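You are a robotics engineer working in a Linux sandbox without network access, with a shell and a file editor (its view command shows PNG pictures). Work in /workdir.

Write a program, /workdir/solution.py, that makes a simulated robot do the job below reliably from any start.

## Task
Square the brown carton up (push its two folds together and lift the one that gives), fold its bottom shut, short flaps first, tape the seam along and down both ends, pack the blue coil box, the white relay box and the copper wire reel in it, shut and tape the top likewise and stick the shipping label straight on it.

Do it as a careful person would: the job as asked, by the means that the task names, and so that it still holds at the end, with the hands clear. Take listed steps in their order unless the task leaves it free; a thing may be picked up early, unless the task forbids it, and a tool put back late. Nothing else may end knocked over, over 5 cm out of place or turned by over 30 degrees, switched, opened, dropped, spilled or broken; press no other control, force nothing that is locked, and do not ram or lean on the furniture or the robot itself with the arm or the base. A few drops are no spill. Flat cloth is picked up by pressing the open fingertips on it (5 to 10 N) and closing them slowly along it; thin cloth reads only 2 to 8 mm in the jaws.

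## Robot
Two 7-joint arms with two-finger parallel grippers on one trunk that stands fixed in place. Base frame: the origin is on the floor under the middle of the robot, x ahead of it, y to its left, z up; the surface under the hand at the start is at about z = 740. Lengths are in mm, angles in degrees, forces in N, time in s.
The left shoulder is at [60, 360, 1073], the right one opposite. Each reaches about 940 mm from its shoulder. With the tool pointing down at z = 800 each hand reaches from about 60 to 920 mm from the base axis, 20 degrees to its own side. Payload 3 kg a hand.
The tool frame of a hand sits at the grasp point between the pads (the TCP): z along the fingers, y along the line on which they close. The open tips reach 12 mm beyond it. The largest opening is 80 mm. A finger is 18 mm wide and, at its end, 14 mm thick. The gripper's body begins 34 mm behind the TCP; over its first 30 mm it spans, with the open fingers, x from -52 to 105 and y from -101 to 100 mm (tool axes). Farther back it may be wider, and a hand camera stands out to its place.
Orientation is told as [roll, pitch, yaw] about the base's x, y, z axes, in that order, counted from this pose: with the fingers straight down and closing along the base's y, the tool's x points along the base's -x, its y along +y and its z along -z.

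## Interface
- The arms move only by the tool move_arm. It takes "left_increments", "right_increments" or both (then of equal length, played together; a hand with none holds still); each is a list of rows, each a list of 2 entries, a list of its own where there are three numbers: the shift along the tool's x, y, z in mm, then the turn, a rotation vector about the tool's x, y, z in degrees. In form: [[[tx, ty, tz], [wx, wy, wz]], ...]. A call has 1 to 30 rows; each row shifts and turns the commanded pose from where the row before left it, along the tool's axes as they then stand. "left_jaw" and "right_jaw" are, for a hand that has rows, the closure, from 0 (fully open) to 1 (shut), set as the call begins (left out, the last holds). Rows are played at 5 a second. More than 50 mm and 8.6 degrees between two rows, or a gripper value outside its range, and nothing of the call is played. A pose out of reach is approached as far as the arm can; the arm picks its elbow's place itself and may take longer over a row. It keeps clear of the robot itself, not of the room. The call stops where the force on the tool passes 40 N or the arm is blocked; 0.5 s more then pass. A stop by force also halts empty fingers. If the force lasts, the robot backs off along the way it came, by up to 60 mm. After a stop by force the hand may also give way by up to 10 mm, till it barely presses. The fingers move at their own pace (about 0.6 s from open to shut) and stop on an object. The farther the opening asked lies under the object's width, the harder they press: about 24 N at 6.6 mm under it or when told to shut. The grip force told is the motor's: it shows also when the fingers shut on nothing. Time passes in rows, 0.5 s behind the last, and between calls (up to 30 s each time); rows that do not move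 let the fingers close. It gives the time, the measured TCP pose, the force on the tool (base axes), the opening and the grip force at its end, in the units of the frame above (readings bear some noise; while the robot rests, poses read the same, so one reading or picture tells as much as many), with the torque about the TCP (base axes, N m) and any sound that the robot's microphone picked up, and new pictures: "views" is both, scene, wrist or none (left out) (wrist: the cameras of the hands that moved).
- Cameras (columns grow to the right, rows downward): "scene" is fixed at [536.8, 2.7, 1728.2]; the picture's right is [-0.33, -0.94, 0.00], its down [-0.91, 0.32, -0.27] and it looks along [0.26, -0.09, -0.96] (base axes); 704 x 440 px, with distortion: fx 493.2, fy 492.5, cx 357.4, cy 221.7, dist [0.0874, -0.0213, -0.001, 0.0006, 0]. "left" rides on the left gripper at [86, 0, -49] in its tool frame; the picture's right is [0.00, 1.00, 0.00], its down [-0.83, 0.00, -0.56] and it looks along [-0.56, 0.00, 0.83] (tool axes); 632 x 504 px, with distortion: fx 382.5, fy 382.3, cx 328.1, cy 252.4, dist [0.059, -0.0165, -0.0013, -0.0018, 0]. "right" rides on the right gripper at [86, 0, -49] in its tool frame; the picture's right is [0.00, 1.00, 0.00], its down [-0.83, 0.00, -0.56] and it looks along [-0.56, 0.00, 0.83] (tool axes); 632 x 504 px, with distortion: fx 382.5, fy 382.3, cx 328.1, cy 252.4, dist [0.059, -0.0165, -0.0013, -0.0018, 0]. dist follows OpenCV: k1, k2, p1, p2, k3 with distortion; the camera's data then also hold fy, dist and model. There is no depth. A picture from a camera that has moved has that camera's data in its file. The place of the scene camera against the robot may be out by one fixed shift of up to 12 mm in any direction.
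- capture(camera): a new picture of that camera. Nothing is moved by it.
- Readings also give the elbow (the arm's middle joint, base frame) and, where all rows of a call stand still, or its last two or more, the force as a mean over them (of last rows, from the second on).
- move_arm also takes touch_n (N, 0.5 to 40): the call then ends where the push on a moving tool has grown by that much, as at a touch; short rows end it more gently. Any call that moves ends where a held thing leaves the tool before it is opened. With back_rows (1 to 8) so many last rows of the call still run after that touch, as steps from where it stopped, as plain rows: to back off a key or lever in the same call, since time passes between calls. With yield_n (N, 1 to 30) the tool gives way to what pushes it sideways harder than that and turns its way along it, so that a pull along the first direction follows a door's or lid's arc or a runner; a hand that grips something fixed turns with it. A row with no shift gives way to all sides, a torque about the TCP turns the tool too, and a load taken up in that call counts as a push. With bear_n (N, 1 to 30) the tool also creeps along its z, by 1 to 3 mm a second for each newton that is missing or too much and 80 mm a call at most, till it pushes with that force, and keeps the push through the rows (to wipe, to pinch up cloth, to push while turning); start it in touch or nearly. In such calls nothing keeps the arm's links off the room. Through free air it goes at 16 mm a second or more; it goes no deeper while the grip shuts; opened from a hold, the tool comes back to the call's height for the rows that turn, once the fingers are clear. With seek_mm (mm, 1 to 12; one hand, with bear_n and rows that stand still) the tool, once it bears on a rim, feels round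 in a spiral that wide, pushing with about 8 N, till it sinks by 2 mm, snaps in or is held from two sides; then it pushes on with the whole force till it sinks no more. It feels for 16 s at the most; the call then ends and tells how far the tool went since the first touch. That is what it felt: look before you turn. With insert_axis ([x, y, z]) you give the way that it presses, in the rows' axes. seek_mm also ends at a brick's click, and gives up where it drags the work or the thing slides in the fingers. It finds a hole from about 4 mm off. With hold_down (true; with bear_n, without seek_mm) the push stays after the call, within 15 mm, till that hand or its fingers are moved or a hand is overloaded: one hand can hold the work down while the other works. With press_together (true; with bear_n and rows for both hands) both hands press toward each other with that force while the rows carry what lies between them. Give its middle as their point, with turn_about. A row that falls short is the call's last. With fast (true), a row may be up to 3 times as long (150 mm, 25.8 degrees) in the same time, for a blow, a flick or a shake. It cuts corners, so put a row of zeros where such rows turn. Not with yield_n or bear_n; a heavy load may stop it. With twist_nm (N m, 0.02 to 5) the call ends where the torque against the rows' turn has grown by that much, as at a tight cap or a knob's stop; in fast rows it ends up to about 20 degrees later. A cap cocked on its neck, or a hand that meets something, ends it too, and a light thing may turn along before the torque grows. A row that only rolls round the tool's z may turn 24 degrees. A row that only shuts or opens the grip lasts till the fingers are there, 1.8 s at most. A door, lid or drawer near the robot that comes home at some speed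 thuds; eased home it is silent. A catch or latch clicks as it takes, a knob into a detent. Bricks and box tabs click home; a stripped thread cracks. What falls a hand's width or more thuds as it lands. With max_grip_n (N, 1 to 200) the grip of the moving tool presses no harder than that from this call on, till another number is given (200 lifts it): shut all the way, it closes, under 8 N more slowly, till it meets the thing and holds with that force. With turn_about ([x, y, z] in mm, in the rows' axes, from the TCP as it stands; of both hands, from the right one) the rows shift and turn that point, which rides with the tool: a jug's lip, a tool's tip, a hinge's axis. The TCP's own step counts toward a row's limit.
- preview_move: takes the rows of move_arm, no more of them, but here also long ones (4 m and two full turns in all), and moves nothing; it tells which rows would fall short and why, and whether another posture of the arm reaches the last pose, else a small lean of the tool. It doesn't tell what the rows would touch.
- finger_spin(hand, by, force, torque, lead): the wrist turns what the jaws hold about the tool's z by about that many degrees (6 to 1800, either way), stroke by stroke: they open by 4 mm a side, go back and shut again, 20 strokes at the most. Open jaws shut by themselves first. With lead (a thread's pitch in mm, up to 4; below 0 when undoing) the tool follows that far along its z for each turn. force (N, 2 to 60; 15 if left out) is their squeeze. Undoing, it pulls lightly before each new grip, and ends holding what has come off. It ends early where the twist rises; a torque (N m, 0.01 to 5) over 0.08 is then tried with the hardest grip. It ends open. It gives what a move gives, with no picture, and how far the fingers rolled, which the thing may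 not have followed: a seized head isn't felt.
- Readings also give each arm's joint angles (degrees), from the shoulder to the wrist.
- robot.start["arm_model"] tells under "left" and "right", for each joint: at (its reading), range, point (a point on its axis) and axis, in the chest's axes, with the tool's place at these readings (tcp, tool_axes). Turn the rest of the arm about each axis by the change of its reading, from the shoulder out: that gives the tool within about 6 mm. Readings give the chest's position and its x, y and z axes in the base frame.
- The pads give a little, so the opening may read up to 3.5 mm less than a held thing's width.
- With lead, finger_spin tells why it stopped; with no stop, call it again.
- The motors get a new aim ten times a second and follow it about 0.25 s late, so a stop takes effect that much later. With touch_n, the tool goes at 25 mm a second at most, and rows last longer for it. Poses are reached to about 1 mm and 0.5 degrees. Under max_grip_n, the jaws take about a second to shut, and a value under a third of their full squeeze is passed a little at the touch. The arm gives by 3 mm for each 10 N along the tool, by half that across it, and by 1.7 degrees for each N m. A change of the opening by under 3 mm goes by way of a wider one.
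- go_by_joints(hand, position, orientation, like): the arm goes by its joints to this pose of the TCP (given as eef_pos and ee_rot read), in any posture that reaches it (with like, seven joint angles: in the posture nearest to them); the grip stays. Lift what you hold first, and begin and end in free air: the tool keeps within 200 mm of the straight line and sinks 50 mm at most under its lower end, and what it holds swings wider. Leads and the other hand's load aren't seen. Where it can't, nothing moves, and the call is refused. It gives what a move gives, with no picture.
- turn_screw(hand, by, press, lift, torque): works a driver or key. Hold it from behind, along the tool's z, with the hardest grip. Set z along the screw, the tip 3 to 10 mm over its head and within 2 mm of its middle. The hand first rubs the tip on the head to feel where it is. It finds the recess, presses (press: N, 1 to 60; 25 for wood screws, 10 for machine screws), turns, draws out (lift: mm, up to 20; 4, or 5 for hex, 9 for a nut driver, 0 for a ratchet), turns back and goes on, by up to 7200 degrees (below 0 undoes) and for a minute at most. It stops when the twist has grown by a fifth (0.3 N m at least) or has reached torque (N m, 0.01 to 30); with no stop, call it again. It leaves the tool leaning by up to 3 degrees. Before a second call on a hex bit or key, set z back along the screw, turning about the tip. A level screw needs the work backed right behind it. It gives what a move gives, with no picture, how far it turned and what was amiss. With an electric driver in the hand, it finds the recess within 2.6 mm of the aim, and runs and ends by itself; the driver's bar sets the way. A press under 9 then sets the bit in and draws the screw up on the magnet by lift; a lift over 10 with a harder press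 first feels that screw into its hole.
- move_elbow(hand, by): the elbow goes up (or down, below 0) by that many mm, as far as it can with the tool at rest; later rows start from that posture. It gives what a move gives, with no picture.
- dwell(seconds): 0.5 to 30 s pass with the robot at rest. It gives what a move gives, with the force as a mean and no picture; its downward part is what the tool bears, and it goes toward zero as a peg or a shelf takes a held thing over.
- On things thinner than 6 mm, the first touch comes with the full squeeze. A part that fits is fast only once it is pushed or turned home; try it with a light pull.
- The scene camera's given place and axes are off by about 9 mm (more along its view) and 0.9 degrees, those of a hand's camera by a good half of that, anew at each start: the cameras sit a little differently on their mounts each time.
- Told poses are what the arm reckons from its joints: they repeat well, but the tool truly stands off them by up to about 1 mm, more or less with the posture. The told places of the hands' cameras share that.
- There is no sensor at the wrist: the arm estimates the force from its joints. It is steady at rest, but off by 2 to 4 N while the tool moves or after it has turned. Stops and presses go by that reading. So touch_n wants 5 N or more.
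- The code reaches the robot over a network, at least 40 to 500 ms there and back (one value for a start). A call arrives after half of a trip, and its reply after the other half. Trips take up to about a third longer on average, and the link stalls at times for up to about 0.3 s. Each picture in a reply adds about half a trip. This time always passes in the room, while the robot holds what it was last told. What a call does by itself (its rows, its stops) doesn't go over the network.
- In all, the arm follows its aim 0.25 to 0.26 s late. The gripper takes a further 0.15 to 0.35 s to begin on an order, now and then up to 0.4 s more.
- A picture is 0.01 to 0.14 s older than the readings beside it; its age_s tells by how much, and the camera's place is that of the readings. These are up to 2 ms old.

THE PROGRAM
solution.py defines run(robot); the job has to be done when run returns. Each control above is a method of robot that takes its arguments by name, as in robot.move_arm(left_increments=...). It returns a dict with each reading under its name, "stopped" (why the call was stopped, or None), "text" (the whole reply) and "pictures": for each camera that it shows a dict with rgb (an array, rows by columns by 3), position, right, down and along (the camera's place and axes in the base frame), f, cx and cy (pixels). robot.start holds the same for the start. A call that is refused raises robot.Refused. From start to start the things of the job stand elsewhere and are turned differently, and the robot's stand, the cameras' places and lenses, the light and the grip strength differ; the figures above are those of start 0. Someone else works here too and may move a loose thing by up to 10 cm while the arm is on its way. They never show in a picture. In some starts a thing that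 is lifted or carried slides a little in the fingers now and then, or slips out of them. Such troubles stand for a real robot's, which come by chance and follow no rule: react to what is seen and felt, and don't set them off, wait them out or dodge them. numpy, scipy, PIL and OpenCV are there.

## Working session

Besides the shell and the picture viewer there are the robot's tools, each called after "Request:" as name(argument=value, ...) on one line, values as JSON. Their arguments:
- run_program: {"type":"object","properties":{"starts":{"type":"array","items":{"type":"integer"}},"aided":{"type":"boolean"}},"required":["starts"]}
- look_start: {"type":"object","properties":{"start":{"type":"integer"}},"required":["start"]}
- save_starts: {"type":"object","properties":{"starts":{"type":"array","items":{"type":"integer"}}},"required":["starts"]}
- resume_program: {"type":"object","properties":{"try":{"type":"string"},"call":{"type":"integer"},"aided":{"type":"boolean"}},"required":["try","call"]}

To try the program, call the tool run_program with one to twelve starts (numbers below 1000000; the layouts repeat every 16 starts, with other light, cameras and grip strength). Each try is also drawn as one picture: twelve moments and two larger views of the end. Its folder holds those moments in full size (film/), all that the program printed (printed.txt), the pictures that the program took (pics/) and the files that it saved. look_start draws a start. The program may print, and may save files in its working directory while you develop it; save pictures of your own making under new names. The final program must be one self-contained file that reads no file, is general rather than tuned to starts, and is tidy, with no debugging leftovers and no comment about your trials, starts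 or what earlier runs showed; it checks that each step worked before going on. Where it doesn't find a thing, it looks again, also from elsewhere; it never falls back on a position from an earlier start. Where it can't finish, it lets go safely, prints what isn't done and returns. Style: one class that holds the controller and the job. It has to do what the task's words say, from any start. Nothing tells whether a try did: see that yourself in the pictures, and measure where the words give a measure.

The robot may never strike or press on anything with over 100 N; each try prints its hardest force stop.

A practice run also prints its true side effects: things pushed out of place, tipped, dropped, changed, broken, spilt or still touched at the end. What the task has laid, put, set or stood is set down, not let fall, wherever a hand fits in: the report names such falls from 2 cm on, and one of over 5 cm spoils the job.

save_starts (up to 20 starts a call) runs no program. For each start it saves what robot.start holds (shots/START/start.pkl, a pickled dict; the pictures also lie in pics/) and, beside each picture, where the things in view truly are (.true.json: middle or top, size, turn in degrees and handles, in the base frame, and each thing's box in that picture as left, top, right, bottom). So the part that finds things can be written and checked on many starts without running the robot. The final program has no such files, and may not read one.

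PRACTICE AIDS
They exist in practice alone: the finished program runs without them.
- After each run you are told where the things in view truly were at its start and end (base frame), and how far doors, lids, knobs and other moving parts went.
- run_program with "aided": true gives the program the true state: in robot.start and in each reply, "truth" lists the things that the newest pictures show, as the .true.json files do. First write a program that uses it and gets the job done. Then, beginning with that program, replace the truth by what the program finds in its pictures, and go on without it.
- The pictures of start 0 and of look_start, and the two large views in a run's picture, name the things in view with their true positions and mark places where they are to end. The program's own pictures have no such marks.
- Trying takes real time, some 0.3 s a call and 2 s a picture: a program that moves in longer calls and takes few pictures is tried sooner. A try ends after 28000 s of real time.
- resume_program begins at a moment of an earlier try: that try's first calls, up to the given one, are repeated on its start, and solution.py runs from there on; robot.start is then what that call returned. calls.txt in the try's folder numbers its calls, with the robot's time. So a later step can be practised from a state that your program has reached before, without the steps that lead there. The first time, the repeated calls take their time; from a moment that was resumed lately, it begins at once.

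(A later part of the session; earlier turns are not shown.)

Request:
run_program(starts=[17,18,19,20,22,24,25,26,29,44,48,53], aided=true)

```text
start 17: the program ran to its end; ended at 300 s after 54 calls; force stops 0; side effects: none; picture: runs/060_start17/film.png
truly, at the start (base frame, mm): brown carton middle [726.0, -207.0, 742.0], turned -89.0 degrees; blue coil box middle [679.0, -17.0, 758.0], turned 115.0 degrees; brown carton inside top [682.0, -207.0, 818.0], turned -89.0 degrees; white relay box middle [628.0, 133.0, 757.0], turned 42.0 degrees; copper wire reel middle [811.0, -6.0, 760.0], turned 145.0 degrees; shipping label middle [823.0, 175.0, 815.0], turned -109.0 degrees; brown carton back bottom flap middle [640.0, -358.0, 751.0], turned to 0.0 degrees (shut 90.0, open 0.0); brown carton front bottom flap middle [637.0, -208.0, 742.0], turned to 0.0 degrees (shut 90.0, open 0.0); brown carton left bottom flap middle [641.0, -173.0, 748.0], turned to 0.0 degrees (shut 90.0, open 0.0); brown carton back wall middle [729.0, -357.0, 751.0], turned to 178.0 degrees (shut 90.0, open 0.0); brown carton left wall middle [726.0, -172.0, 748.0], turned to 2.0 degrees (shut 90.0, open 0.0); masking tape middle [790.0, 355.0, 752.0], turned -90.0 degrees; label feeder middle [855.0, 165.0, 777.0], turned -109.0 degrees; brown carton back top flap middle [818.0, -355.0, 751.0], turned to 0.0 degrees (shut 90.0, open 0.0); brown carton front top flap middle [815.0, -205.0, 742.0], turned to 0.0 degrees (shut 90.0, open 0.0); brown carton left top flap middle [811.0, -170.0, 748.0], turned to 0.0 degrees (shut 90.0, open 0.0)
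truly, at the end (base frame, mm): brown carton middle [726.0, -207.0, 742.0], turned -89.0 degrees; blue coil box middle [629.0, 360.0, 758.0], turned 30.0 degrees; brown carton inside top [682.0, -207.0, 818.0], turned -89.0 degrees; white relay box middle [659.0, 269.0, 757.0], turned 30.0 degrees; copper wire reel middle [901.0, -28.0, 760.0], turned 132.0 degrees; shipping label middle [823.0, 175.0, 815.0], turned -109.0 degrees; brown carton right bottom flap middle [644.0, -393.0, 744.0], turned to -0.0 degrees (shut 90.0, open 0.0); brown carton back bottom flap middle [640.0, -358.0, 751.0], turned to 0.0 degrees (shut 90.0, open 0.0)
truly, parts that move: brown carton back bottom flap turns from 90 (shut) to 0 (open) degrees: 0 at the start, 0 to 0 on the way, 0 at the end; brown carton front bottom flap turns from 90 (shut) to 0 (open) degrees: 0 at the start, 0 to 0 on the way, 0 at the end; brown carton left bottom flap turns from 90 (shut) to 0 (open) degrees: 0 at the start, 0 to 0 on the way, 0 at the end; brown carton back wall turns from 90 (shut) to 0 (open) degrees: 178 at the start, 178 to 178 on the way, 178 at the end; brown carton left wall turns from 90 (shut) to 0 (open) degrees: 2 at the start, 2 to 2 on the way, 2 at the end; brown carton back top flap turns from 90 (shut) to 0 (open) degrees: 0 at the start, 0 to 0 on the way, 0 at the end; brown carton front top flap turns from 90 (shut) to 0 (open) degrees: 0 at the start, 0 to 0 on the way, 0 at the end; brown carton left top flap turns from 90 (shut) to 0 (open) degrees: 0 at the start, 0 to 0 on the way, 0 at the end

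start 18: the program ran to its end; ended at 547 s after 196 calls; force stops 0; side effects: none; picture: runs/060_start18/film.png
truly, at the start (base frame, mm): brown carton middle [723.0, -187.0, 742.0], turned -88.0 degrees; blue coil box middle [677.0, 31.0, 758.0], turned 150.0 degrees; brown carton inside top [678.0, -189.0, 818.0], turned -88.0 degrees; white relay box middle [676.0, 163.0, 757.0], turned -44.0 degrees; copper wire reel middle [776.0, 140.0, 760.0], turned 91.0 degrees; shipping label middle [849.0, 32.0, 815.0], turned -101.0 degrees; brown carton back bottom flap middle [639.0, -340.0, 751.0], turned to 0.0 degrees (shut 90.0, open 0.0); brown carton back wall middle [728.0, -337.0, 751.0], turned to 178.0 degrees (shut 90.0, open 0.0); brown carton front bottom flap middle [634.0, -190.0, 742.0], turned to 0.0 degrees (shut 90.0, open 0.0); brown carton left bottom flap middle [637.0, -155.0, 748.0], turned to 0.0 degrees (shut 90.0, open 0.0); brown carton left wall middle [721.0, -152.0, 748.0], turned to 2.0 degrees (shut 90.0, open 0.0); brown carton back top flap middle [817.0, -334.0, 751.0], turned to 0.0 degrees (shut 90.0, open 0.0); masking tape middle [790.0, 255.0, 752.0], turned -90.0 degrees; brown carton front top flap middle [811.0, -184.0, 742.0], turned to 0.0 degrees (shut 90.0, open 0.0); brown carton left top flap middle [806.0, -149.0, 748.0], turned to 0.0 degrees (shut 90.0, open 0.0)
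truly, at the end (base frame, mm): brown carton middle [672.0, -192.0, 866.0], turned -24.0 degrees; blue coil box middle [645.0, 270.0, 758.0], turned -151.0 degrees; brown carton inside top [703.0, -122.0, 911.0], turned -24.0 degrees; copper wire reel middle [776.0, 140.0, 760.0], turned 91.0 degrees; shipping label middle [849.0, 32.0, 815.0], turned -101.0 degrees; brown carton left bottom flap middle [639.0, -94.0, 913.0], turned to 89.9 degrees (shut 90.0, open 0.0); brown carton front bottom flap middle [688.0, -157.0, 917.0], turned to 90.2 degrees (shut 90.0, open 0.0); brown carton back bottom flap middle [725.0, -89.0, 917.0], turned to 90.2 degrees (shut 90.0, open 0.0); brown carton left wall middle [604.0, -77.0, 866.0], turned to 87.5 degrees (shut 90.0, open 0.0); brown carton back wall middle [741.0, -54.0, 866.0], turned to 92.5 degrees (shut 90.0, open 0.0); brown carton right bottom flap middle [774.0, -152.0, 913.0], turned to 89.9 degrees (shut 90.0, open 0.0); brown carton right wall middle [809.0, -169.0, 866.0], turned to 87.5 degrees (shut 90.0, open 0.0); brown carton front top flap middle [672.0, -192.0, 778.0], turned to 0.1 degrees (shut 90.0, open 0.0); brown carton left top flap middle [604.0, -77.0, 782.0], turned to 0.0 degrees (shut 90.0, open 0.0); brown carton back top flap middle [740.0, -55.0, 778.0], turned to 1.2 degrees (shut 90.0, open 0.0); brown carton right top flap middle [808.0, -169.0, 782.0], turned to -0.0 degrees (shut 90.0, open 0.0)
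truly, parts that move: brown carton back bottom flap turns from 90 (shut) to 0 (open) degrees: 0 at the start, -105 to 90.3 on the way, 90.2 at the end; brown carton back wall turns from 90 (shut) to 0 (open) degrees: 178 at the start, 45 to 178 on the way, 92.5 at the end; brown carton front bottom flap turns from 90 (shut) to 0 (open) degrees: 0 at the start, -110.3 to 90.9 on the way, 90.2 at the end; brown carton left bottom flap turns from 90 (shut) to 0 (open) degrees: 0 at the start, 0 to 122.5 on the way, 89.9 at the end; brown carton left wall turns from 90 (shut) to 0 (open) degrees: 2 at the start, 2 to 135 on the way, 87.5 at the end; brown carton back top flap turns from 90 (shut) to 0 (open) degrees: 0 at the start, -0.3 to 2.8 on the way, 1.2 at the end; brown carton front top flap turns from 90 (shut) to 0 (open) degrees: 0 at the start, -0.1 to 1.4 on the way, 0.1 at the end; brown carton left top flap turns from 90 (shut) to 0 (open) degrees: 0 at the start, 0 to 0 on the way, 0 at the end

start 19: the program ran to its end; ended at 863 s after 277 calls; force stops 0; side effects: none; picture: runs/060_start19/film.png
truly, at the start (base frame, mm): brown carton middle [740.0, -220.0, 742.0], turned -90.0 degrees; blue coil box middle [718.0, -38.0, 758.0], turned -81.0 degrees; brown carton inside top [695.0, -220.0, 818.0], turned -90.0 degrees; white relay box middle [611.0, 3.0, 757.0], turned -130.0 degrees; copper wire reel middle [660.0, 231.0, 760.0], turned 88.0 degrees; shipping label middle [843.0, 85.0, 815.0], turned -90.0 degrees; brown carton back bottom flap middle [651.0, -370.0, 751.0], turned to 0.0 degrees (shut 90.0, open 0.0); brown carton right bottom flap middle [655.0, -405.0, 744.0], turned to -0.0 degrees (shut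 90.0, open 0.0); brown carton front bottom flap middle [651.0, -220.0, 742.0], turned to 0.0 degrees (shut 90.0, open 0.0); brown carton left bottom flap middle [655.0, -185.0, 748.0], turned to 0.0 degrees (shut 90.0, open 0.0); brown carton back wall middle [740.0, -370.0, 751.0], turned to 178.0 degrees (shut 90.0, open 0.0); label feeder middle [876.0, 85.0, 777.0], turned -90.0 degrees; masking tape middle [790.0, 305.0, 752.0], turned -90.0 degrees; brown carton left wall middle [740.0, -185.0, 748.0], turned to 2.0 degrees (shut 90.0, open 0.0)
truly, at the end (base frame, mm): brown carton middle [648.0, -190.0, 792.0], turned 150.0 degrees; shipping label middle [702.0, -86.0, 845.0], turned -120.0 degrees
truly, parts that move: brown carton back bottom flap turns from 90 (shut) to 0 (open) degrees: 0 at the start, -105.6 to 90.3 on the way, 90 at the end; brown carton right bottom flap turns from 90 (shut) to 0 (open) degrees: -0 at the start, -0 to 119.2 on the way, 89.7 at the end; brown carton front bottom flap turns from 90 (shut) to 0 (open) degrees: 0 at the start, -108.2 to 90.3 on the way, 90 at the end; brown carton left bottom flap turns from 90 (shut) to 0 (open) degrees: 0 at the start, 0 to 123.7 on the way, 89.7 at the end; brown carton back wall turns from 90 (shut) to 0 (open) degrees: 178 at the start, 45 to 178 on the way, 92.5 at the end; brown carton left wall turns from 90 (shut) to 0 (open) degrees: 2 at the start, 2 to 135 on the way, 87.5 at the end; brown carton back top flap turns from 90 (shut) to 0 (open) degrees: 0 at the start, -106.3 to 90.3 on the way, 90.2 at the end; brown carton front top flap turns from 90 (shut) to 0 (open) degrees: 0 at the start, -108.5 to 90.6 on the way, 90.2 at the end

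start 20: the program ran to its end; ended at 889 s after 320 calls; force stops 0; side effects: none; picture: runs/060_start20/film.png
truly, at the start (base frame, mm): brown carton middle [740.0, -270.0, 742.0], turned -90.0 degrees; blue coil box middle [662.0, 25.0, 758.0], turned 101.0 degrees; brown carton inside top [695.0, -270.0, 818.0], turned -90.0 degrees; white relay box middle [737.0, -101.0, 757.0], turned 116.0 degrees; copper wire reel middle [640.0, 178.0, 760.0], turned -68.0 degrees; shipping label middle [843.0, 35.0, 815.0], turned -90.0 degrees; brown carton back bottom flap middle [651.0, -420.0, 751.0], turned to 0.0 degrees (shut 90.0, open 0.0); brown carton front bottom flap middle [651.0, -270.0, 742.0], turned to 0.0 degrees (shut 90.0, open 0.0); brown carton left bottom flap middle [655.0, -235.0, 748.0], turned to 0.0 degrees (shut 90.0, open 0.0); brown carton right bottom flap middle [655.0, -455.0, 744.0], turned to -0.0 degrees (shut 90.0, open 0.0); brown carton back wall middle [740.0, -420.0, 751.0], turned to 178.0 degrees (shut 90.0, open 0.0); brown carton left wall middle [740.0, -235.0, 748.0], turned to 2.0 degrees (shut 90.0, open 0.0); brown carton back top flap middle [829.0, -420.0, 751.0], turned to 0.0 degrees (shut 90.0, open 0.0); brown carton left top flap middle [825.0, -235.0, 748.0], turned to 0.0 degrees (shut 90.0, open 0.0); brown carton front top flap middle [829.0, -270.0, 742.0], turned to 0.0 degrees (shut 90.0, open 0.0)
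truly, at the end (base frame, mm): brown carton middle [632.0, -205.0, 792.0], turned 148.0 degrees; shipping label middle [692.0, -106.0, 845.0], turned -122.0 degrees
truly, parts that move: brown carton back bottom flap turns from 90 (shut) to 0 (open) degrees: 0 at the start, -107.2 to 90.3 on the way, 90 at the end; brown carton front bottom flap turns from 90 (shut) to 0 (open) degrees: 0 at the start, -107 to 90.8 on the way, 90 at the end; brown carton left bottom flap turns from 90 (shut) to 0 (open) degrees: 0 at the start, 0 to 123 on the way, 89.7 at the end; brown carton right bottom flap turns from 90 (shut) to 0 (open) degrees: -0 at the start, -0 to 120.3 on the way, 89.7 at the end; brown carton back wall turns from 90 (shut) to 0 (open) degrees: 178 at the start, 45 to 178 on the way, 92.5 at the end; brown carton left wall turns from 90 (shut) to 0 (open) degrees: 2 at the start, 2 to 135 on the way, 87.5 at the end; brown carton back top flap turns from 90 (shut) to 0 (open) degrees: 0 at the start, -106.4 to 90.3 on the way, 90.2 at the end; brown carton left top flap turns from 90 (shut) to 0 (open) degrees: 0 at the start, -110.1 to 119.5 on the way, 89.9 at the end

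start 22: the program ran to its end; ended at 853 s after 306 calls; force stops 1, the hardest at 40 N; side effects: none; picture: runs/060_start22/film.png
truly, at the start (base frame, mm): brown carton middle [735.0, -206.0, 742.0], turned -72.0 degrees; blue coil box middle [752.0, 138.0, 758.0], turned -167.0 degrees; brown carton inside top [693.0, -220.0, 818.0], turned -72.0 degrees; white relay box middle [670.0, 275.0, 757.0], turned -43.0 degrees; copper wire reel middle [630.0, 69.0, 760.0], turned 102.0 degrees; shipping label middle [779.0, 9.0, 815.0], turned -92.0 degrees; masking tape middle [790.0, 305.0, 752.0], turned -90.0 degrees; brown carton front bottom flap middle [651.0, -234.0, 742.0], turned to 0.0 degrees (shut 90.0, open 0.0); brown carton back bottom flap middle [698.0, -376.0, 751.0], turned to 0.0 degrees (shut 90.0, open 0.0); brown carton left bottom flap middle [643.0, -199.0, 748.0], turned to 0.0 degrees (shut 90.0, open 0.0); brown carton right bottom flap middle [712.0, -408.0, 744.0], turned to -0.0 degrees (shut 90.0, open 0.0); label feeder middle [812.0, 8.0, 777.0], turned -92.0 degrees; brown carton back wall middle [782.0, -348.0, 751.0], turned to 178.0 degrees (shut 90.0, open 0.0); brown carton left wall middle [724.0, -172.0, 748.0], turned to 2.0 degrees (shut 90.0, open 0.0)
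truly, at the end (base frame, mm): brown carton middle [617.0, -227.0, 792.0], turned 148.0 degrees; shipping label middle [674.0, -125.0, 845.0], turned -122.0 degrees
truly, parts that move: brown carton front bottom flap turns from 90 (shut) to 0 (open) degrees: 0 at the start, -105.4 to 90.9 on the way, 90 at the end; brown carton back bottom flap turns from 90 (shut) to 0 (open) degrees: 0 at the start, -108.2 to 90.3 on the way, 90 at the end; brown carton left bottom flap turns from 90 (shut) to 0 (open) degrees: 0 at the start, 0 to 128.4 on the way, 89.7 at the end; brown carton right bottom flap turns from 90 (shut) to 0 (open) degrees: -0 at the start, -0 to 119.1 on the way, 89.7 at the end; brown carton back wall turns from 90 (shut) to 0 (open) degrees: 178 at the start, 45.2 to 178 on the way, 92.6 at the end; brown carton left wall turns from 90 (shut) to 0 (open) degrees: 2 at the start, 2 to 134.8 on the way, 87.4 at the end; brown carton left top flap turns from 90 (shut) to 0 (open) degrees: 0 at the start, -110.8 to 121.7 on the way, 89.9 at the end; brown carton front top flap turns from 90 (shut) to 0 (open) degrees: 0 at the start, -108.6 to 90.5 on the way, 90.2 at the end

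start 24: the program ran to its end; ended at 875 s after 316 calls; force stops 0; side effects: sp carton back top is still touched; sp carton front top is still touched; blue coil box was let fall 2 cm into its place; picture: runs/060_start24/film.png
truly, at the start (base frame, mm): brown carton middle [708.0, -200.0, 742.0], turned -84.0 degrees; blue coil box middle [688.0, -14.0, 758.0], turned 74.0 degrees; brown carton inside top [664.0, -204.0, 818.0], turned -84.0 degrees; white relay box middle [717.0, 99.0, 757.0], turned 113.0 degrees; copper wire reel middle [805.0, 26.0, 760.0], turned 61.0 degrees; shipping label middle [845.0, 146.0, 815.0], turned -83.0 degrees; brown carton back bottom flap middle [635.0, -358.0, 751.0], turned to 0.0 degrees (shut 90.0, open 0.0); brown carton front bottom flap middle [620.0, -209.0, 742.0], turned to 0.0 degrees (shut 90.0, open 0.0); brown carton left bottom flap middle [620.0, -173.0, 748.0], turned to 0.0 degrees (shut 90.0, open 0.0); brown carton back wall middle [724.0, -349.0, 751.0], turned to 178.0 degrees (shut 90.0, open 0.0); label feeder middle [877.0, 150.0, 777.0], turned -83.0 degrees; brown carton left wall middle [705.0, -165.0, 748.0], turned to 2.0 degrees (shut 90.0, open 0.0); masking tape middle [790.0, 355.0, 752.0], turned -90.0 degrees; brown carton back top flap middle [812.0, -340.0, 751.0], turned to 0.0 degrees (shut 90.0, open 0.0); brown carton front top flap middle [797.0, -190.0, 742.0], turned to 0.0 degrees (shut 90.0, open 0.0); brown carton left top flap middle [789.0, -156.0, 748.0], turned to 0.0 degrees (shut 90.0, open 0.0)
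truly, at the end (base frame, mm): brown carton middle [634.0, -189.0, 792.0], turned 146.0 degrees; shipping label middle [845.0, 146.0, 815.0], turned -83.0 degrees; brown carton right top flap middle [615.0, -81.0, 839.0], turned to 90.0 degrees (shut 90.0, open 0.0); brown carton right wall middle [582.0, -61.0, 792.0], turned to 87.6 degrees (shut 90.0, open 0.0); brown carton back top flap middle [694.0, -90.0, 843.0], turned to 90.3 degrees (shut 90.0, open 0.0); brown carton front top flap middle [656.0, -157.0, 843.0], turned to 90.3 degrees (shut 90.0, open 0.0); brown carton back wall middle [715.0, -58.0, 792.0], turned to 92.4 degrees (shut 90.0, open 0.0); brown carton front bottom flap middle [656.0, -157.0, 742.0], turned to 90.0 degrees (shut 90.0, open 0.0); brown carton left top flap middle [735.0, -166.0, 839.0], turned to 90.0 degrees (shut 90.0, open 0.0); brown carton left wall middle [768.0, -186.0, 792.0], turned to 87.6 degrees (shut 90.0, open 0.0); label feeder middle [877.0, 150.0, 777.0], turned -83.0 degrees; red tape gun middle [950.0, -332.0, 815.0], turned 128.0 degrees
truly, parts that move: brown carton back bottom flap turns from 90 (shut) to 0 (open) degrees: 0 at the start, -104.9 to 90.3 on the way, 90 at the end; brown carton front bottom flap turns from 90 (shut) to 0 (open) degrees: 0 at the start, -108.6 to 90.8 on the way, 90 at the end; brown carton left bottom flap turns from 90 (shut) to 0 (open) degrees: 0 at the start, 0 to 120.2 on the way, 89.7 at the end; brown carton back wall turns from 90 (shut) to 0 (open) degrees: 178 at the start, 45 to 178 on the way, 92.4 at the end; brown carton left wall turns from 90 (shut) to 0 (open) degrees: 2 at the start, 2 to 135 on the way, 87.6 at the end; brown carton back top flap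 turns from 90 (shut) to 0 (open) degrees: 0 at the start, -107.1 to 90.3 on the way, 90.3 at the end; brown carton front top flap turns from 90 (shut) to 0 (open) degrees: 0 at the start, -109.9 to 90.5 on the way, 90.3 at the end; brown carton left top flap turns from 90 (shut) to 0 (open) degrees: 0 at the start, -109.8 to 121.8 on the way, 90 at the end

start 25: the program ran to its end; ended at 848 s after 291 calls; force stops 0; side effects: blue coil box was let fall 2 cm into its place; picture: runs/060_start25/film.png
truly, at the start (base frame, mm): brown carton middle [694.0, -136.0, 742.0], turned -81.0 degrees; blue coil box middle [724.0, 60.0, 758.0], turned -120.0 degrees; brown carton inside top [650.0, -143.0, 818.0], turned -81.0 degrees; white relay box middle [668.0, 259.0, 757.0], turned 141.0 degrees; copper wire reel middle [762.0, 212.0, 760.0], turned -32.0 degrees; shipping label middle [864.0, 142.0, 815.0], turned -114.0 degrees; brown carton back bottom flap middle [629.0, -298.0, 751.0], turned to 0.0 degrees (shut 90.0, open 0.0); brown carton front bottom flap middle [606.0, -150.0, 742.0], turned to 0.0 degrees (shut 90.0, open 0.0); brown carton right bottom flap middle [639.0, -332.0, 744.0], turned to -0.0 degrees (shut 90.0, open 0.0); brown carton left bottom flap middle [604.0, -115.0, 748.0], turned to 0.0 degrees (shut 90.0, open 0.0); brown carton back wall middle [717.0, -284.0, 751.0], turned to 178.0 degrees (shut 90.0, open 0.0); brown carton left wall middle [688.0, -101.0, 748.0], turned to 2.0 degrees (shut 90.0, open 0.0); masking tape middle [790.0, 355.0, 752.0], turned -90.0 degrees; brown carton back top flap middle [805.0, -270.0, 751.0], turned to 0.0 degrees (shut 90.0, open 0.0); brown carton front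 top flap middle [781.0, -122.0, 742.0], turned to 0.0 degrees (shut 90.0, open 0.0); brown carton left top flap middle [772.0, -88.0, 748.0], turned to 0.0 degrees (shut 90.0, open 0.0)
truly, at the end (base frame, mm): brown carton middle [640.0, -195.0, 792.0], turned 148.0 degrees; shipping label middle [697.0, -96.0, 845.0], turned -123.0 degrees
truly, parts that move: brown carton back bottom flap turns from 90 (shut) to 0 (open) degrees: 0 at the start, -104.7 to 90.3 on the way, 90 at the end; brown carton front bottom flap turns from 90 (shut) to 0 (open) degrees: 0 at the start, -108.6 to 90.7 on the way, 90 at the end; brown carton right bottom flap turns from 90 (shut) to 0 (open) degrees: -0 at the start, -0 to 120.5 on the way, 89.7 at the end; brown carton left bottom flap turns from 90 (shut) to 0 (open) degrees: 0 at the start, 0 to 123.1 on the way, 89.7 at the end; brown carton back wall turns from 90 (shut) to 0 (open) degrees: 178 at the start, 45 to 178 on the way, 92.2 at the end; brown carton left wall turns from 90 (shut) to 0 (open) degrees: 2 at the start, 2 to 135 on the way, 87.8 at the end; brown carton back top flap turns from 90 (shut) to 0 (open) degrees: 0 at the start, -107.2 to 90.3 on the way, 90.2 at the end; brown carton front top flap turns from 90 (shut) to 0 (open) degrees: 0 at the start, -109.6 to 90.6 on the way, 90.2 at the end

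start 26: the program ran to its end; ended at 784 s after 274 calls; force stops 0; side effects: none; picture: runs/060_start26/film.png
truly, at the start (base frame, mm): brown carton middle [712.0, -24.0, 742.0], turned -81.0 degrees; blue coil box middle [664.0, 168.0, 758.0], turned -26.0 degrees; brown carton inside top [668.0, -31.0, 818.0], turned -81.0 degrees; white relay box middle [626.0, 300.0, 757.0], turned -56.0 degrees; copper wire reel middle [708.0, 259.0, 760.0], turned -98.0 degrees; shipping label middle [869.0, 104.0, 815.0], turned -75.0 degrees; brown carton front bottom flap middle [624.0, -37.0, 742.0], turned to 0.0 degrees (shut 90.0, open 0.0); brown carton back bottom flap middle [647.0, -185.0, 751.0], turned to 0.0 degrees (shut 90.0, open 0.0); brown carton left bottom flap middle [623.0, -2.0, 748.0], turned to 0.0 degrees (shut 90.0, open 0.0); brown carton back wall middle [735.0, -172.0, 751.0], turned to 178.0 degrees (shut 90.0, open 0.0); brown carton left wall middle [707.0, 11.0, 748.0], turned to 2.0 degrees (shut 90.0, open 0.0); masking tape middle [790.0, 405.0, 752.0], turned -90.0 degrees; brown carton left top flap middle [791.0, 24.0, 748.0], turned to 0.0 degrees (shut 90.0, open 0.0); brown carton front top flap middle [800.0, -10.0, 742.0], turned to 0.0 degrees (shut 90.0, open 0.0); brown carton back top flap middle [823.0, -158.0, 751.0], turned to 0.0 degrees (shut 90.0, open 0.0)
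truly, at the end (base frame, mm): brown carton middle [644.0, -192.0, 792.0], turned 148.0 degrees; shipping label middle [701.0, -91.0, 845.0], turned -122.0 degrees
truly, parts that move: brown carton front bottom flap turns from 90 (shut) to 0 (open) degrees: 0 at the start, -107.8 to 90.9 on the way, 90 at the end; brown carton back bottom flap turns from 90 (shut) to 0 (open) degrees: 0 at the start, -106 to 90.3 on the way, 90 at the end; brown carton left bottom flap turns from 90 (shut) to 0 (open) degrees: 0 at the start, 0 to 123.9 on the way, 89.7 at the end; brown carton back wall turns from 90 (shut) to 0 (open) degrees: 178 at the start, 45 to 178 on the way, 92.6 at the end; brown carton left wall turns from 90 (shut) to 0 (open) degrees: 2 at the start, 2 to 135 on the way, 87.4 at the end; brown carton left top flap turns from 90 (shut) to 0 (open) degrees: 0 at the start, -112.7 to 123.2 on the way, 89.9 at the end; brown carton front top flap turns from 90 (shut) to 0 (open) degrees: 0 at the start, -109 to 90.6 on the way, 90.2 at the end; brown carton back top flap turns from 90 (shut) to 0 (open) degrees: 0 at the start, -106 to 90.3 on the way, 90.2 at the end

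start 29: the program ran to its end; ended at 870 s after 309 calls; force stops 0; side effects: none; picture: runs/060_start29/film.png
truly, at the start (base frame, mm): brown carton middle [699.0, -214.0, 742.0], turned -77.0 degrees; blue coil box middle [918.0, -172.0, 758.0], turned 26.0 degrees; brown carton inside top [656.0, -225.0, 818.0], turned -77.0 degrees; white relay box middle [679.0, 150.0, 757.0], turned 85.0 degrees; copper wire reel middle [780.0, -46.0, 760.0], turned -55.0 degrees; shipping label middle [778.0, 100.0, 815.0], turned -72.0 degrees; brown carton back bottom flap middle [647.0, -381.0, 751.0], turned to 0.0 degrees (shut 90.0, open 0.0); brown carton back wall middle [734.0, -360.0, 751.0], turned to 178.0 degrees (shut 90.0, open 0.0); brown carton front bottom flap middle [613.0, -235.0, 742.0], turned to 0.0 degrees (shut 90.0, open 0.0); brown carton left bottom flap middle [608.0, -200.0, 748.0], turned to 0.0 degrees (shut 90.0, open 0.0); label feeder middle [809.0, 110.0, 777.0], turned -72.0 degrees; brown carton left wall middle [691.0, -180.0, 748.0], turned to 2.0 degrees (shut 90.0, open 0.0); brown carton back top flap middle [820.0, -339.0, 751.0], turned to 0.0 degrees (shut 90.0, open 0.0); brown carton front top flap middle [785.0, -194.0, 742.0], turned to 0.0 degrees (shut 90.0, open 0.0); masking tape middle [840.0, 305.0, 752.0], turned -90.0 degrees; brown carton left top flap middle [773.0, -160.0, 748.0], turned to 0.0 degrees (shut 90.0, open 0.0)
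truly, at the end (base frame, mm): brown carton middle [626.0, -214.0, 792.0], turned 149.0 degrees; shipping label middle [682.0, -112.0, 845.0], turned -121.0 degrees
truly, parts that move: brown carton back bottom flap turns from 90 (shut) to 0 (open) degrees: 0 at the start, -105.9 to 90.3 on the way, 90 at the end; brown carton back wall turns from 90 (shut) to 0 (open) degrees: 178 at the start, 45 to 178 on the way, 92.5 at the end; brown carton front bottom flap turns from 90 (shut) to 0 (open) degrees: 0 at the start, -107.6 to 90.8 on the way, 90 at the end; brown carton left bottom flap turns from 90 (shut) to 0 (open) degrees: 0 at the start, -3.2 to 116.9 on the way, 89.7 at the end; brown carton left wall turns from 90 (shut) to 0 (open) degrees: 2 at the start, 2 to 135 on the way, 87.5 at the end; brown carton back top flap turns from 90 (shut) to 0 (open) degrees: 0 at the start, -107.2 to 90.3 on the way, 90.2 at the end; brown carton front top flap turns from 90 (shut) to 0 (open) degrees: 0 at the start, -108.1 to 90.6 on the way, 90.2 at the end; brown carton left top flap turns from 90 (shut) to 0 (open) degrees: 0 at the start, -111.7 to 122.1 on the way, 89.9 at the end

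start 44: the program ran to its end; ended at 773 s after 283 calls; force stops 0; side effects: blue coil box was let fall 2 cm into its place; white relay box was let fall 3 cm into its place; picture: runs/060_start44/film.png
truly, at the start (base frame, mm): brown carton middle [740.0, -111.0, 742.0], turned -97.0 degrees; blue coil box middle [676.0, 106.0, 758.0], turned -125.0 degrees; brown carton inside top [696.0, -106.0, 818.0], turned -97.0 degrees; white relay box middle [779.0, 104.0, 757.0], turned 92.0 degrees; copper wire reel middle [835.0, 250.0, 760.0], turned -150.0 degrees; shipping label middle [893.0, 112.0, 815.0], turned -105.0 degrees; brown carton back bottom flap middle [633.0, -249.0, 751.0], turned to 0.0 degrees (shut 90.0, open 0.0); brown carton back wall middle [721.0, -260.0, 751.0], turned to 178.0 degrees (shut 90.0, open 0.0); brown carton front bottom flap middle [652.0, -100.0, 742.0], turned to 0.0 degrees (shut 90.0, open 0.0); brown carton back top flap middle [809.0, -271.0, 751.0], turned to 0.0 degrees (shut 90.0, open 0.0); brown carton left bottom flap middle [660.0, -66.0, 748.0], turned to 0.0 degrees (shut 90.0, open 0.0); brown carton left wall middle [744.0, -76.0, 748.0], turned to 2.0 degrees (shut 90.0, open 0.0); brown carton front top flap middle [828.0, -122.0, 742.0], turned to 0.0 degrees (shut 90.0, open 0.0); red tape gun middle [826.0, -470.0, 769.0], turned 1.0 degrees; brown carton left top flap middle [828.0, -87.0, 748.0], turned to 0.0 degrees (shut 90.0, open 0.0)
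truly, at the end (base frame, mm): brown carton middle [637.0, -194.0, 792.0], turned 148.0 degrees; shipping label middle [693.0, -95.0, 845.0], turned -122.0 degrees
truly, parts that move: brown carton back bottom flap turns from 90 (shut) to 0 (open) degrees: 0 at the start, -104.2 to 90.3 on the way, 90 at the end; brown carton back wall turns from 90 (shut) to 0 (open) degrees: 178 at the start, 45 to 178 on the way, 92.6 at the end; brown carton front bottom flap turns from 90 (shut) to 0 (open) degrees: 0 at the start, -108.1 to 90.8 on the way, 90 at the end; brown carton back top flap turns from 90 (shut) to 0 (open) degrees: 0 at the start, -104.9 to 90.3 on the way, 90.2 at the end; brown carton left bottom flap turns from 90 (shut) to 0 (open) degrees: 0 at the start, 0 to 122.3 on the way, 89.7 at the end; brown carton left wall turns from 90 (shut) to 0 (open) degrees: 2 at the start, 2 to 135 on the way, 87.4 at the end; brown carton front top flap turns from 90 (shut) to 0 (open) degrees: 0 at the start, -107.9 to 90.5 on the way, 90.2 at the end; brown carton left top flap turns from 90 (shut) to 0 (open) degrees: 0 at the start, -107.8 to 120.9 on the way, 89.9 at the end

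start 48: the program ran to its end; ended at 849 s after 287 calls; force stops 0; side effects: none; picture: runs/060_start48/film.png
truly, at the start (base frame, mm): brown carton middle [740.0, -120.0, 742.0], turned -90.0 degrees; blue coil box middle [613.0, 32.0, 758.0], turned -2.0 degrees; brown carton inside top [695.0, -120.0, 818.0], turned -90.0 degrees; white relay box middle [879.0, 40.0, 757.0], turned -95.0 degrees; copper wire reel middle [665.0, 240.0, 760.0], turned -168.0 degrees; shipping label middle [843.0, 185.0, 815.0], turned -90.0 degrees; brown carton back bottom flap middle [651.0, -270.0, 751.0], turned to 0.0 degrees (shut 90.0, open 0.0); brown carton back wall middle [740.0, -270.0, 751.0], turned to 178.0 degrees (shut 90.0, open 0.0); masking tape middle [790.0, 405.0, 752.0], turned -90.0 degrees; label feeder middle [876.0, 185.0, 777.0], turned -90.0 degrees; brown carton front bottom flap middle [651.0, -120.0, 742.0], turned to 0.0 degrees (shut 90.0, open 0.0); red tape gun middle [764.0, -491.0, 769.0], turned 10.0 degrees; brown carton back top flap middle [829.0, -270.0, 751.0], turned to 0.0 degrees (shut 90.0, open 0.0); brown carton left bottom flap middle [655.0, -85.0, 748.0], turned to 0.0 degrees (shut 90.0, open 0.0); brown carton left wall middle [740.0, -85.0, 748.0], turned to 2.0 degrees (shut 90.0, open 0.0); brown carton front top flap middle [829.0, -120.0, 742.0], turned to 0.0 degrees (shut 90.0, open 0.0)
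truly, at the end (base frame, mm): brown carton middle [642.0, -193.0, 792.0], turned 148.0 degrees; shipping label middle [701.0, -92.0, 845.0], turned -122.0 degrees
truly, parts that move: brown carton back bottom flap turns from 90 (shut) to 0 (open) degrees: 0 at the start, -106.4 to 90.3 on the way, 90 at the end; brown carton back wall turns from 90 (shut) to 0 (open) degrees: 178 at the start, 45 to 178 on the way, 92.5 at the end; brown carton front bottom flap turns from 90 (shut) to 0 (open) degrees: 0 at the start, -107.3 to 90.8 on the way, 90 at the end; brown carton back top flap turns from 90 (shut) to 0 (open) degrees: 0 at the start, -106.3 to 90.3 on the way, 90.2 at the end; brown carton left bottom flap turns from 90 (shut) to 0 (open) degrees: 0 at the start, 0 to 123.3 on the way, 89.7 at the end; brown carton left wall turns from 90 (shut) to 0 (open) degrees: 2 at the start, 2 to 135 on the way, 87.5 at the end; brown carton front top flap turns from 90 (shut) to 0 (open) degrees: 0 at the start, -107.9 to 90.5 on the way, 90.2 at the end; brown carton left top flap turns from 90 (shut) to 0 (open) degrees: 0 at the start, -110.7 to 121.5 on the way, 89.9 at the end

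start 53: the program ran to its end; ended at 1130 s after 385 calls; force stops 8, the hardest at 49 N; side effects: blue coil box was let fall 2 cm into its place; picture: runs/060_start53/film.png
truly, at the start (base frame, mm): brown carton middle [799.0, -300.0, 742.0], turned -95.0 degrees; blue coil box middle [705.0, -53.0, 758.0], turned -149.0 degrees; brown carton inside top [755.0, -296.0, 818.0], turned -95.0 degrees; white relay box middle [641.0, 225.0, 757.0], turned 54.0 degrees; copper wire reel middle [701.0, 53.0, 760.0], turned -165.0 degrees; shipping label middle [854.0, 15.0, 815.0], turned -101.0 degrees; brown carton front bottom flap middle [711.0, -292.0, 742.0], turned to 0.0 degrees (shut 90.0, open 0.0); brown carton left bottom flap middle [718.0, -258.0, 748.0], turned to 0.0 degrees (shut 90.0, open 0.0); brown carton back bottom flap middle [698.0, -442.0, 751.0], turned to 0.0 degrees (shut 90.0, open 0.0); brown carton right bottom flap middle [699.0, -477.0, 744.0], turned to -0.0 degrees (shut 90.0, open 0.0); brown carton left wall middle [803.0, -265.0, 748.0], turned to 2.0 degrees (shut 90.0, open 0.0)
truly, at the end (base frame, mm): brown carton middle [640.0, -194.0, 792.0], turned 149.0 degrees; shipping label middle [694.0, -92.0, 845.0], turned -121.0 degrees
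truly, parts that move: brown carton front bottom flap turns from 90 (shut) to 0 (open) degrees: 0 at the start, -118.6 to 91 on the way, 90 at the end; brown carton left bottom flap turns from 90 (shut) to 0 (open) degrees: 0 at the start, 0 to 125.5 on the way, 89.7 at the end; brown carton back bottom flap turns from 90 (shut) to 0 (open) degrees: 0 at the start, -107.7 to 90.4 on the way, 90 at the end; brown carton right bottom flap turns from 90 (shut) to 0 (open) degrees: -0 at the start, -0 to 127.5 on the way, 89.7 at the end; brown carton left wall turns from 90 (shut) to 0 (open) degrees: 2 at the start, 2 to 135 on the way, 87.5 at the end; brown carton back wall turns from 90 (shut) to 0 (open) degrees: 178 at the start, 45 to 178 on the way, 92.5 at the end; brown carton left top flap turns from 90 (shut) to 0 (open) degrees: 0 at the start, -110.2 to 122.3 on the way, 90 at the end; brown carton front top flap turns from 90 (shut) to 0 (open) degrees: 0 at the start, -108.5 to 90.6 on the way, 90.2 at the end
```

```bash
cd /workdir; ./ov 060 | cut -c1-220
```

```text
--- 060_start17: 0@0 1@4 -1@53 
   27: Trying to make room: the copper wire reel has moved
   32: Trying to make room: the copper wire reel has moved
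   34: Trying to make room: there is no room to arrange the goods
   37: Trying to make room: there is no room to arrange the goods
   40: Trying to make room: there is no room to arrange the goods
   43: Trying to make room: there is no room to arrange the goods
   46: Trying to make room: there is no room to arrange the goods
   49: Trying to make room: there is no room to arrange the goods
   54: Not done: make room; square the carton up; stand it up; shut and tape the bottom; turn it over; pack the blue coil box; pack the white relay box; pack
--- 060_start18: 0@0 1@4 2@15 3@46 4@85 5@146 
   49: Turning the carton: the carton isn't between the hands
   54: FAILED stand it up the carton hasn't turned
   63: Turning the carton: the carton isn't between the hands
   68: FAILED stand it up the carton hasn't turned
   150: Turning the carton: the carton isn't between the hands
   153: FAILED turn it over move_arm was refused: row 13 steps farther than a row can; nothing moved
   162: Turning the carton: the carton isn't between the hands
   165: FAILED turn it over move_arm was refused: row 13 steps farther than a row can; nothing moved
   174: Turning the carton: the carton isn't between the hands
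   177: FAILED turn it over move_arm was refused: row 13 steps farther than a row can; nothing moved
   186: Turning the carton: the carton isn't between the hands
   189: FAILED turn it over move_arm was refused: row 13 steps farther than a row can; nothing moved
--- 060_start19: 0@0 1@4 2@25 3@56 4@66 5@127 6@155 7@179 8@192 9@203 10@256 -1@276 
   277: The job is done.
--- 060_start20: 0@0 1@4 2@49 3@81 4@91 5@152 6@180 7@204 8@231 9@242 10@294 -1@319 
   21: STOP make_room>arrange>shift>set_down>rise stopped in row 3 (right hand): the held thing left the tool; the comma
   21: Trying to make room: stopped in row 3 (right hand): the held thing left the tool; the commanded pose is now the measured one
   26: Trying to make room: the white relay box has moved
   212: STOP pack stopped in row 8 (left hand): the held thing left the tool; the comman
   212: FAILED pack the white relay box stopped in row 8 (left hand): the held thing left the tool; the commanded pose is now the measured one
   320: The job is done.
--- 060_start22: 0@0 1@4 2@43 3@70 4@80 5@140 6@168 7@192 8@203 9@216 10@280 -1@305 
   7: Trying to make room: the copper wire reel has moved
   11: Trying to make room: the copper wire reel has moved
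   259: STOP seal>put_gun_back stopped in row 3 (right hand): the held thing left the tool; the comma
   259: FAILED shut and tape the top stopped in row 3 (right hand): the held thing left the tool; the commanded pose is now the measured one
   306: The job is done.
--- 060_start24: 0@0 1@4 2@43 3@74 4@85 5@146 6@174 7@210 8@221 9@232 
   191: FAILED pack the blue coil box the blue coil box has moved
   253: FAILED shut and tape the top the gun doesn't sit well in the jaws
   258: STOP let_go>put_gun_back stopped in row 7 (right hand): the held thing left the tool; the comma
   258: Taking the right hand away: stopped in row 7 (right hand): the held thing left the tool; the commanded pose is now the measured one
   271: FAILED shut and tape the top the tape gun isn't seen
   297: FAILED shut and tape the top the tape gun isn't where it was
   312: FAILED shut and tape the top move_arm was refused: row 29 steps farther than a row can; nothing moved
--- 060_start25: 0@0 1@4 2@15 3@48 4@58 5@119 6@147 7@171 8@182 9@218 10@270 -1@290 
   190: STOP pack stopped in row 17 (left hand): the held thing left the tool; the comma
   190: FAILED pack the copper wire reel stopped in row 17 (left hand): the held thing left the tool; the commanded pose is now the measured one
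   291: The job is done.
--- 060_start26: 0@0 1@4 2@15 3@49 4@60 5@122 6@150 7@174 8@187 9@198 10@253 -1@273 
   274: The job is done.
--- 060_start29: 0@0 1@4 2@27 3@59 4@69 5@135 6@162 7@188 8@217 9@229 10@283 -1@308 
   309: The job is done.
--- 060_start44: 0@0 1@4 2@33 3@64 4@75 5@136 6@164 7@188 8@199 9@210 10@262 -1@282 
   283: The job is done.
--- 060_start48: 0@0 1@4 2@34 3@65 4@76 5@137 6@165 7@189 8@200 9@211 10@266 -1@286 
   287: The job is done.
--- 060_start53: 0@0 1@4 2@45 3@79 4@89 5@235 6@263 7@288 8@301 9@312 10@364 -1@384 
   108: STOP seal>shut>fold_right_flap stopped in row 11 (right hand): the force on the tool passed its limit
   108: STOP seal>shut>fold_right_flap stopped in row 11 (right hand): the force on the tool passed its limit
   108: FAILED shut and tape the bottom stopped in row 11 (right hand): the force on the tool passed its limit at 40 N (the readings are from after the stop);
   141: STOP seal>shut>fold_right_flap stopped in row 12 (right hand): the force on the tool passed its limit
   141: STOP seal>shut>fold_right_flap stopped in row 12 (right hand): the force on the tool passed its limit
   141: FAILED shut and tape the bottom stopped in row 12 (right hand): the force on the tool passed its limit at 41 N (the readings are from after the stop);
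   160: STOP seal>shut>open_out>splay stopped in row 9 (right hand): the force on the tool passed its limit 
   160: STOP seal>shut>open_out>splay stopped in row 9 (right hand): the force on the tool passed its limit 
   160: FAILED shut and tape the bottom stopped in row 9 (right hand): the force on the tool passed its limit at 40 N (the readings are from after the stop); 
   385: The job is done.
```

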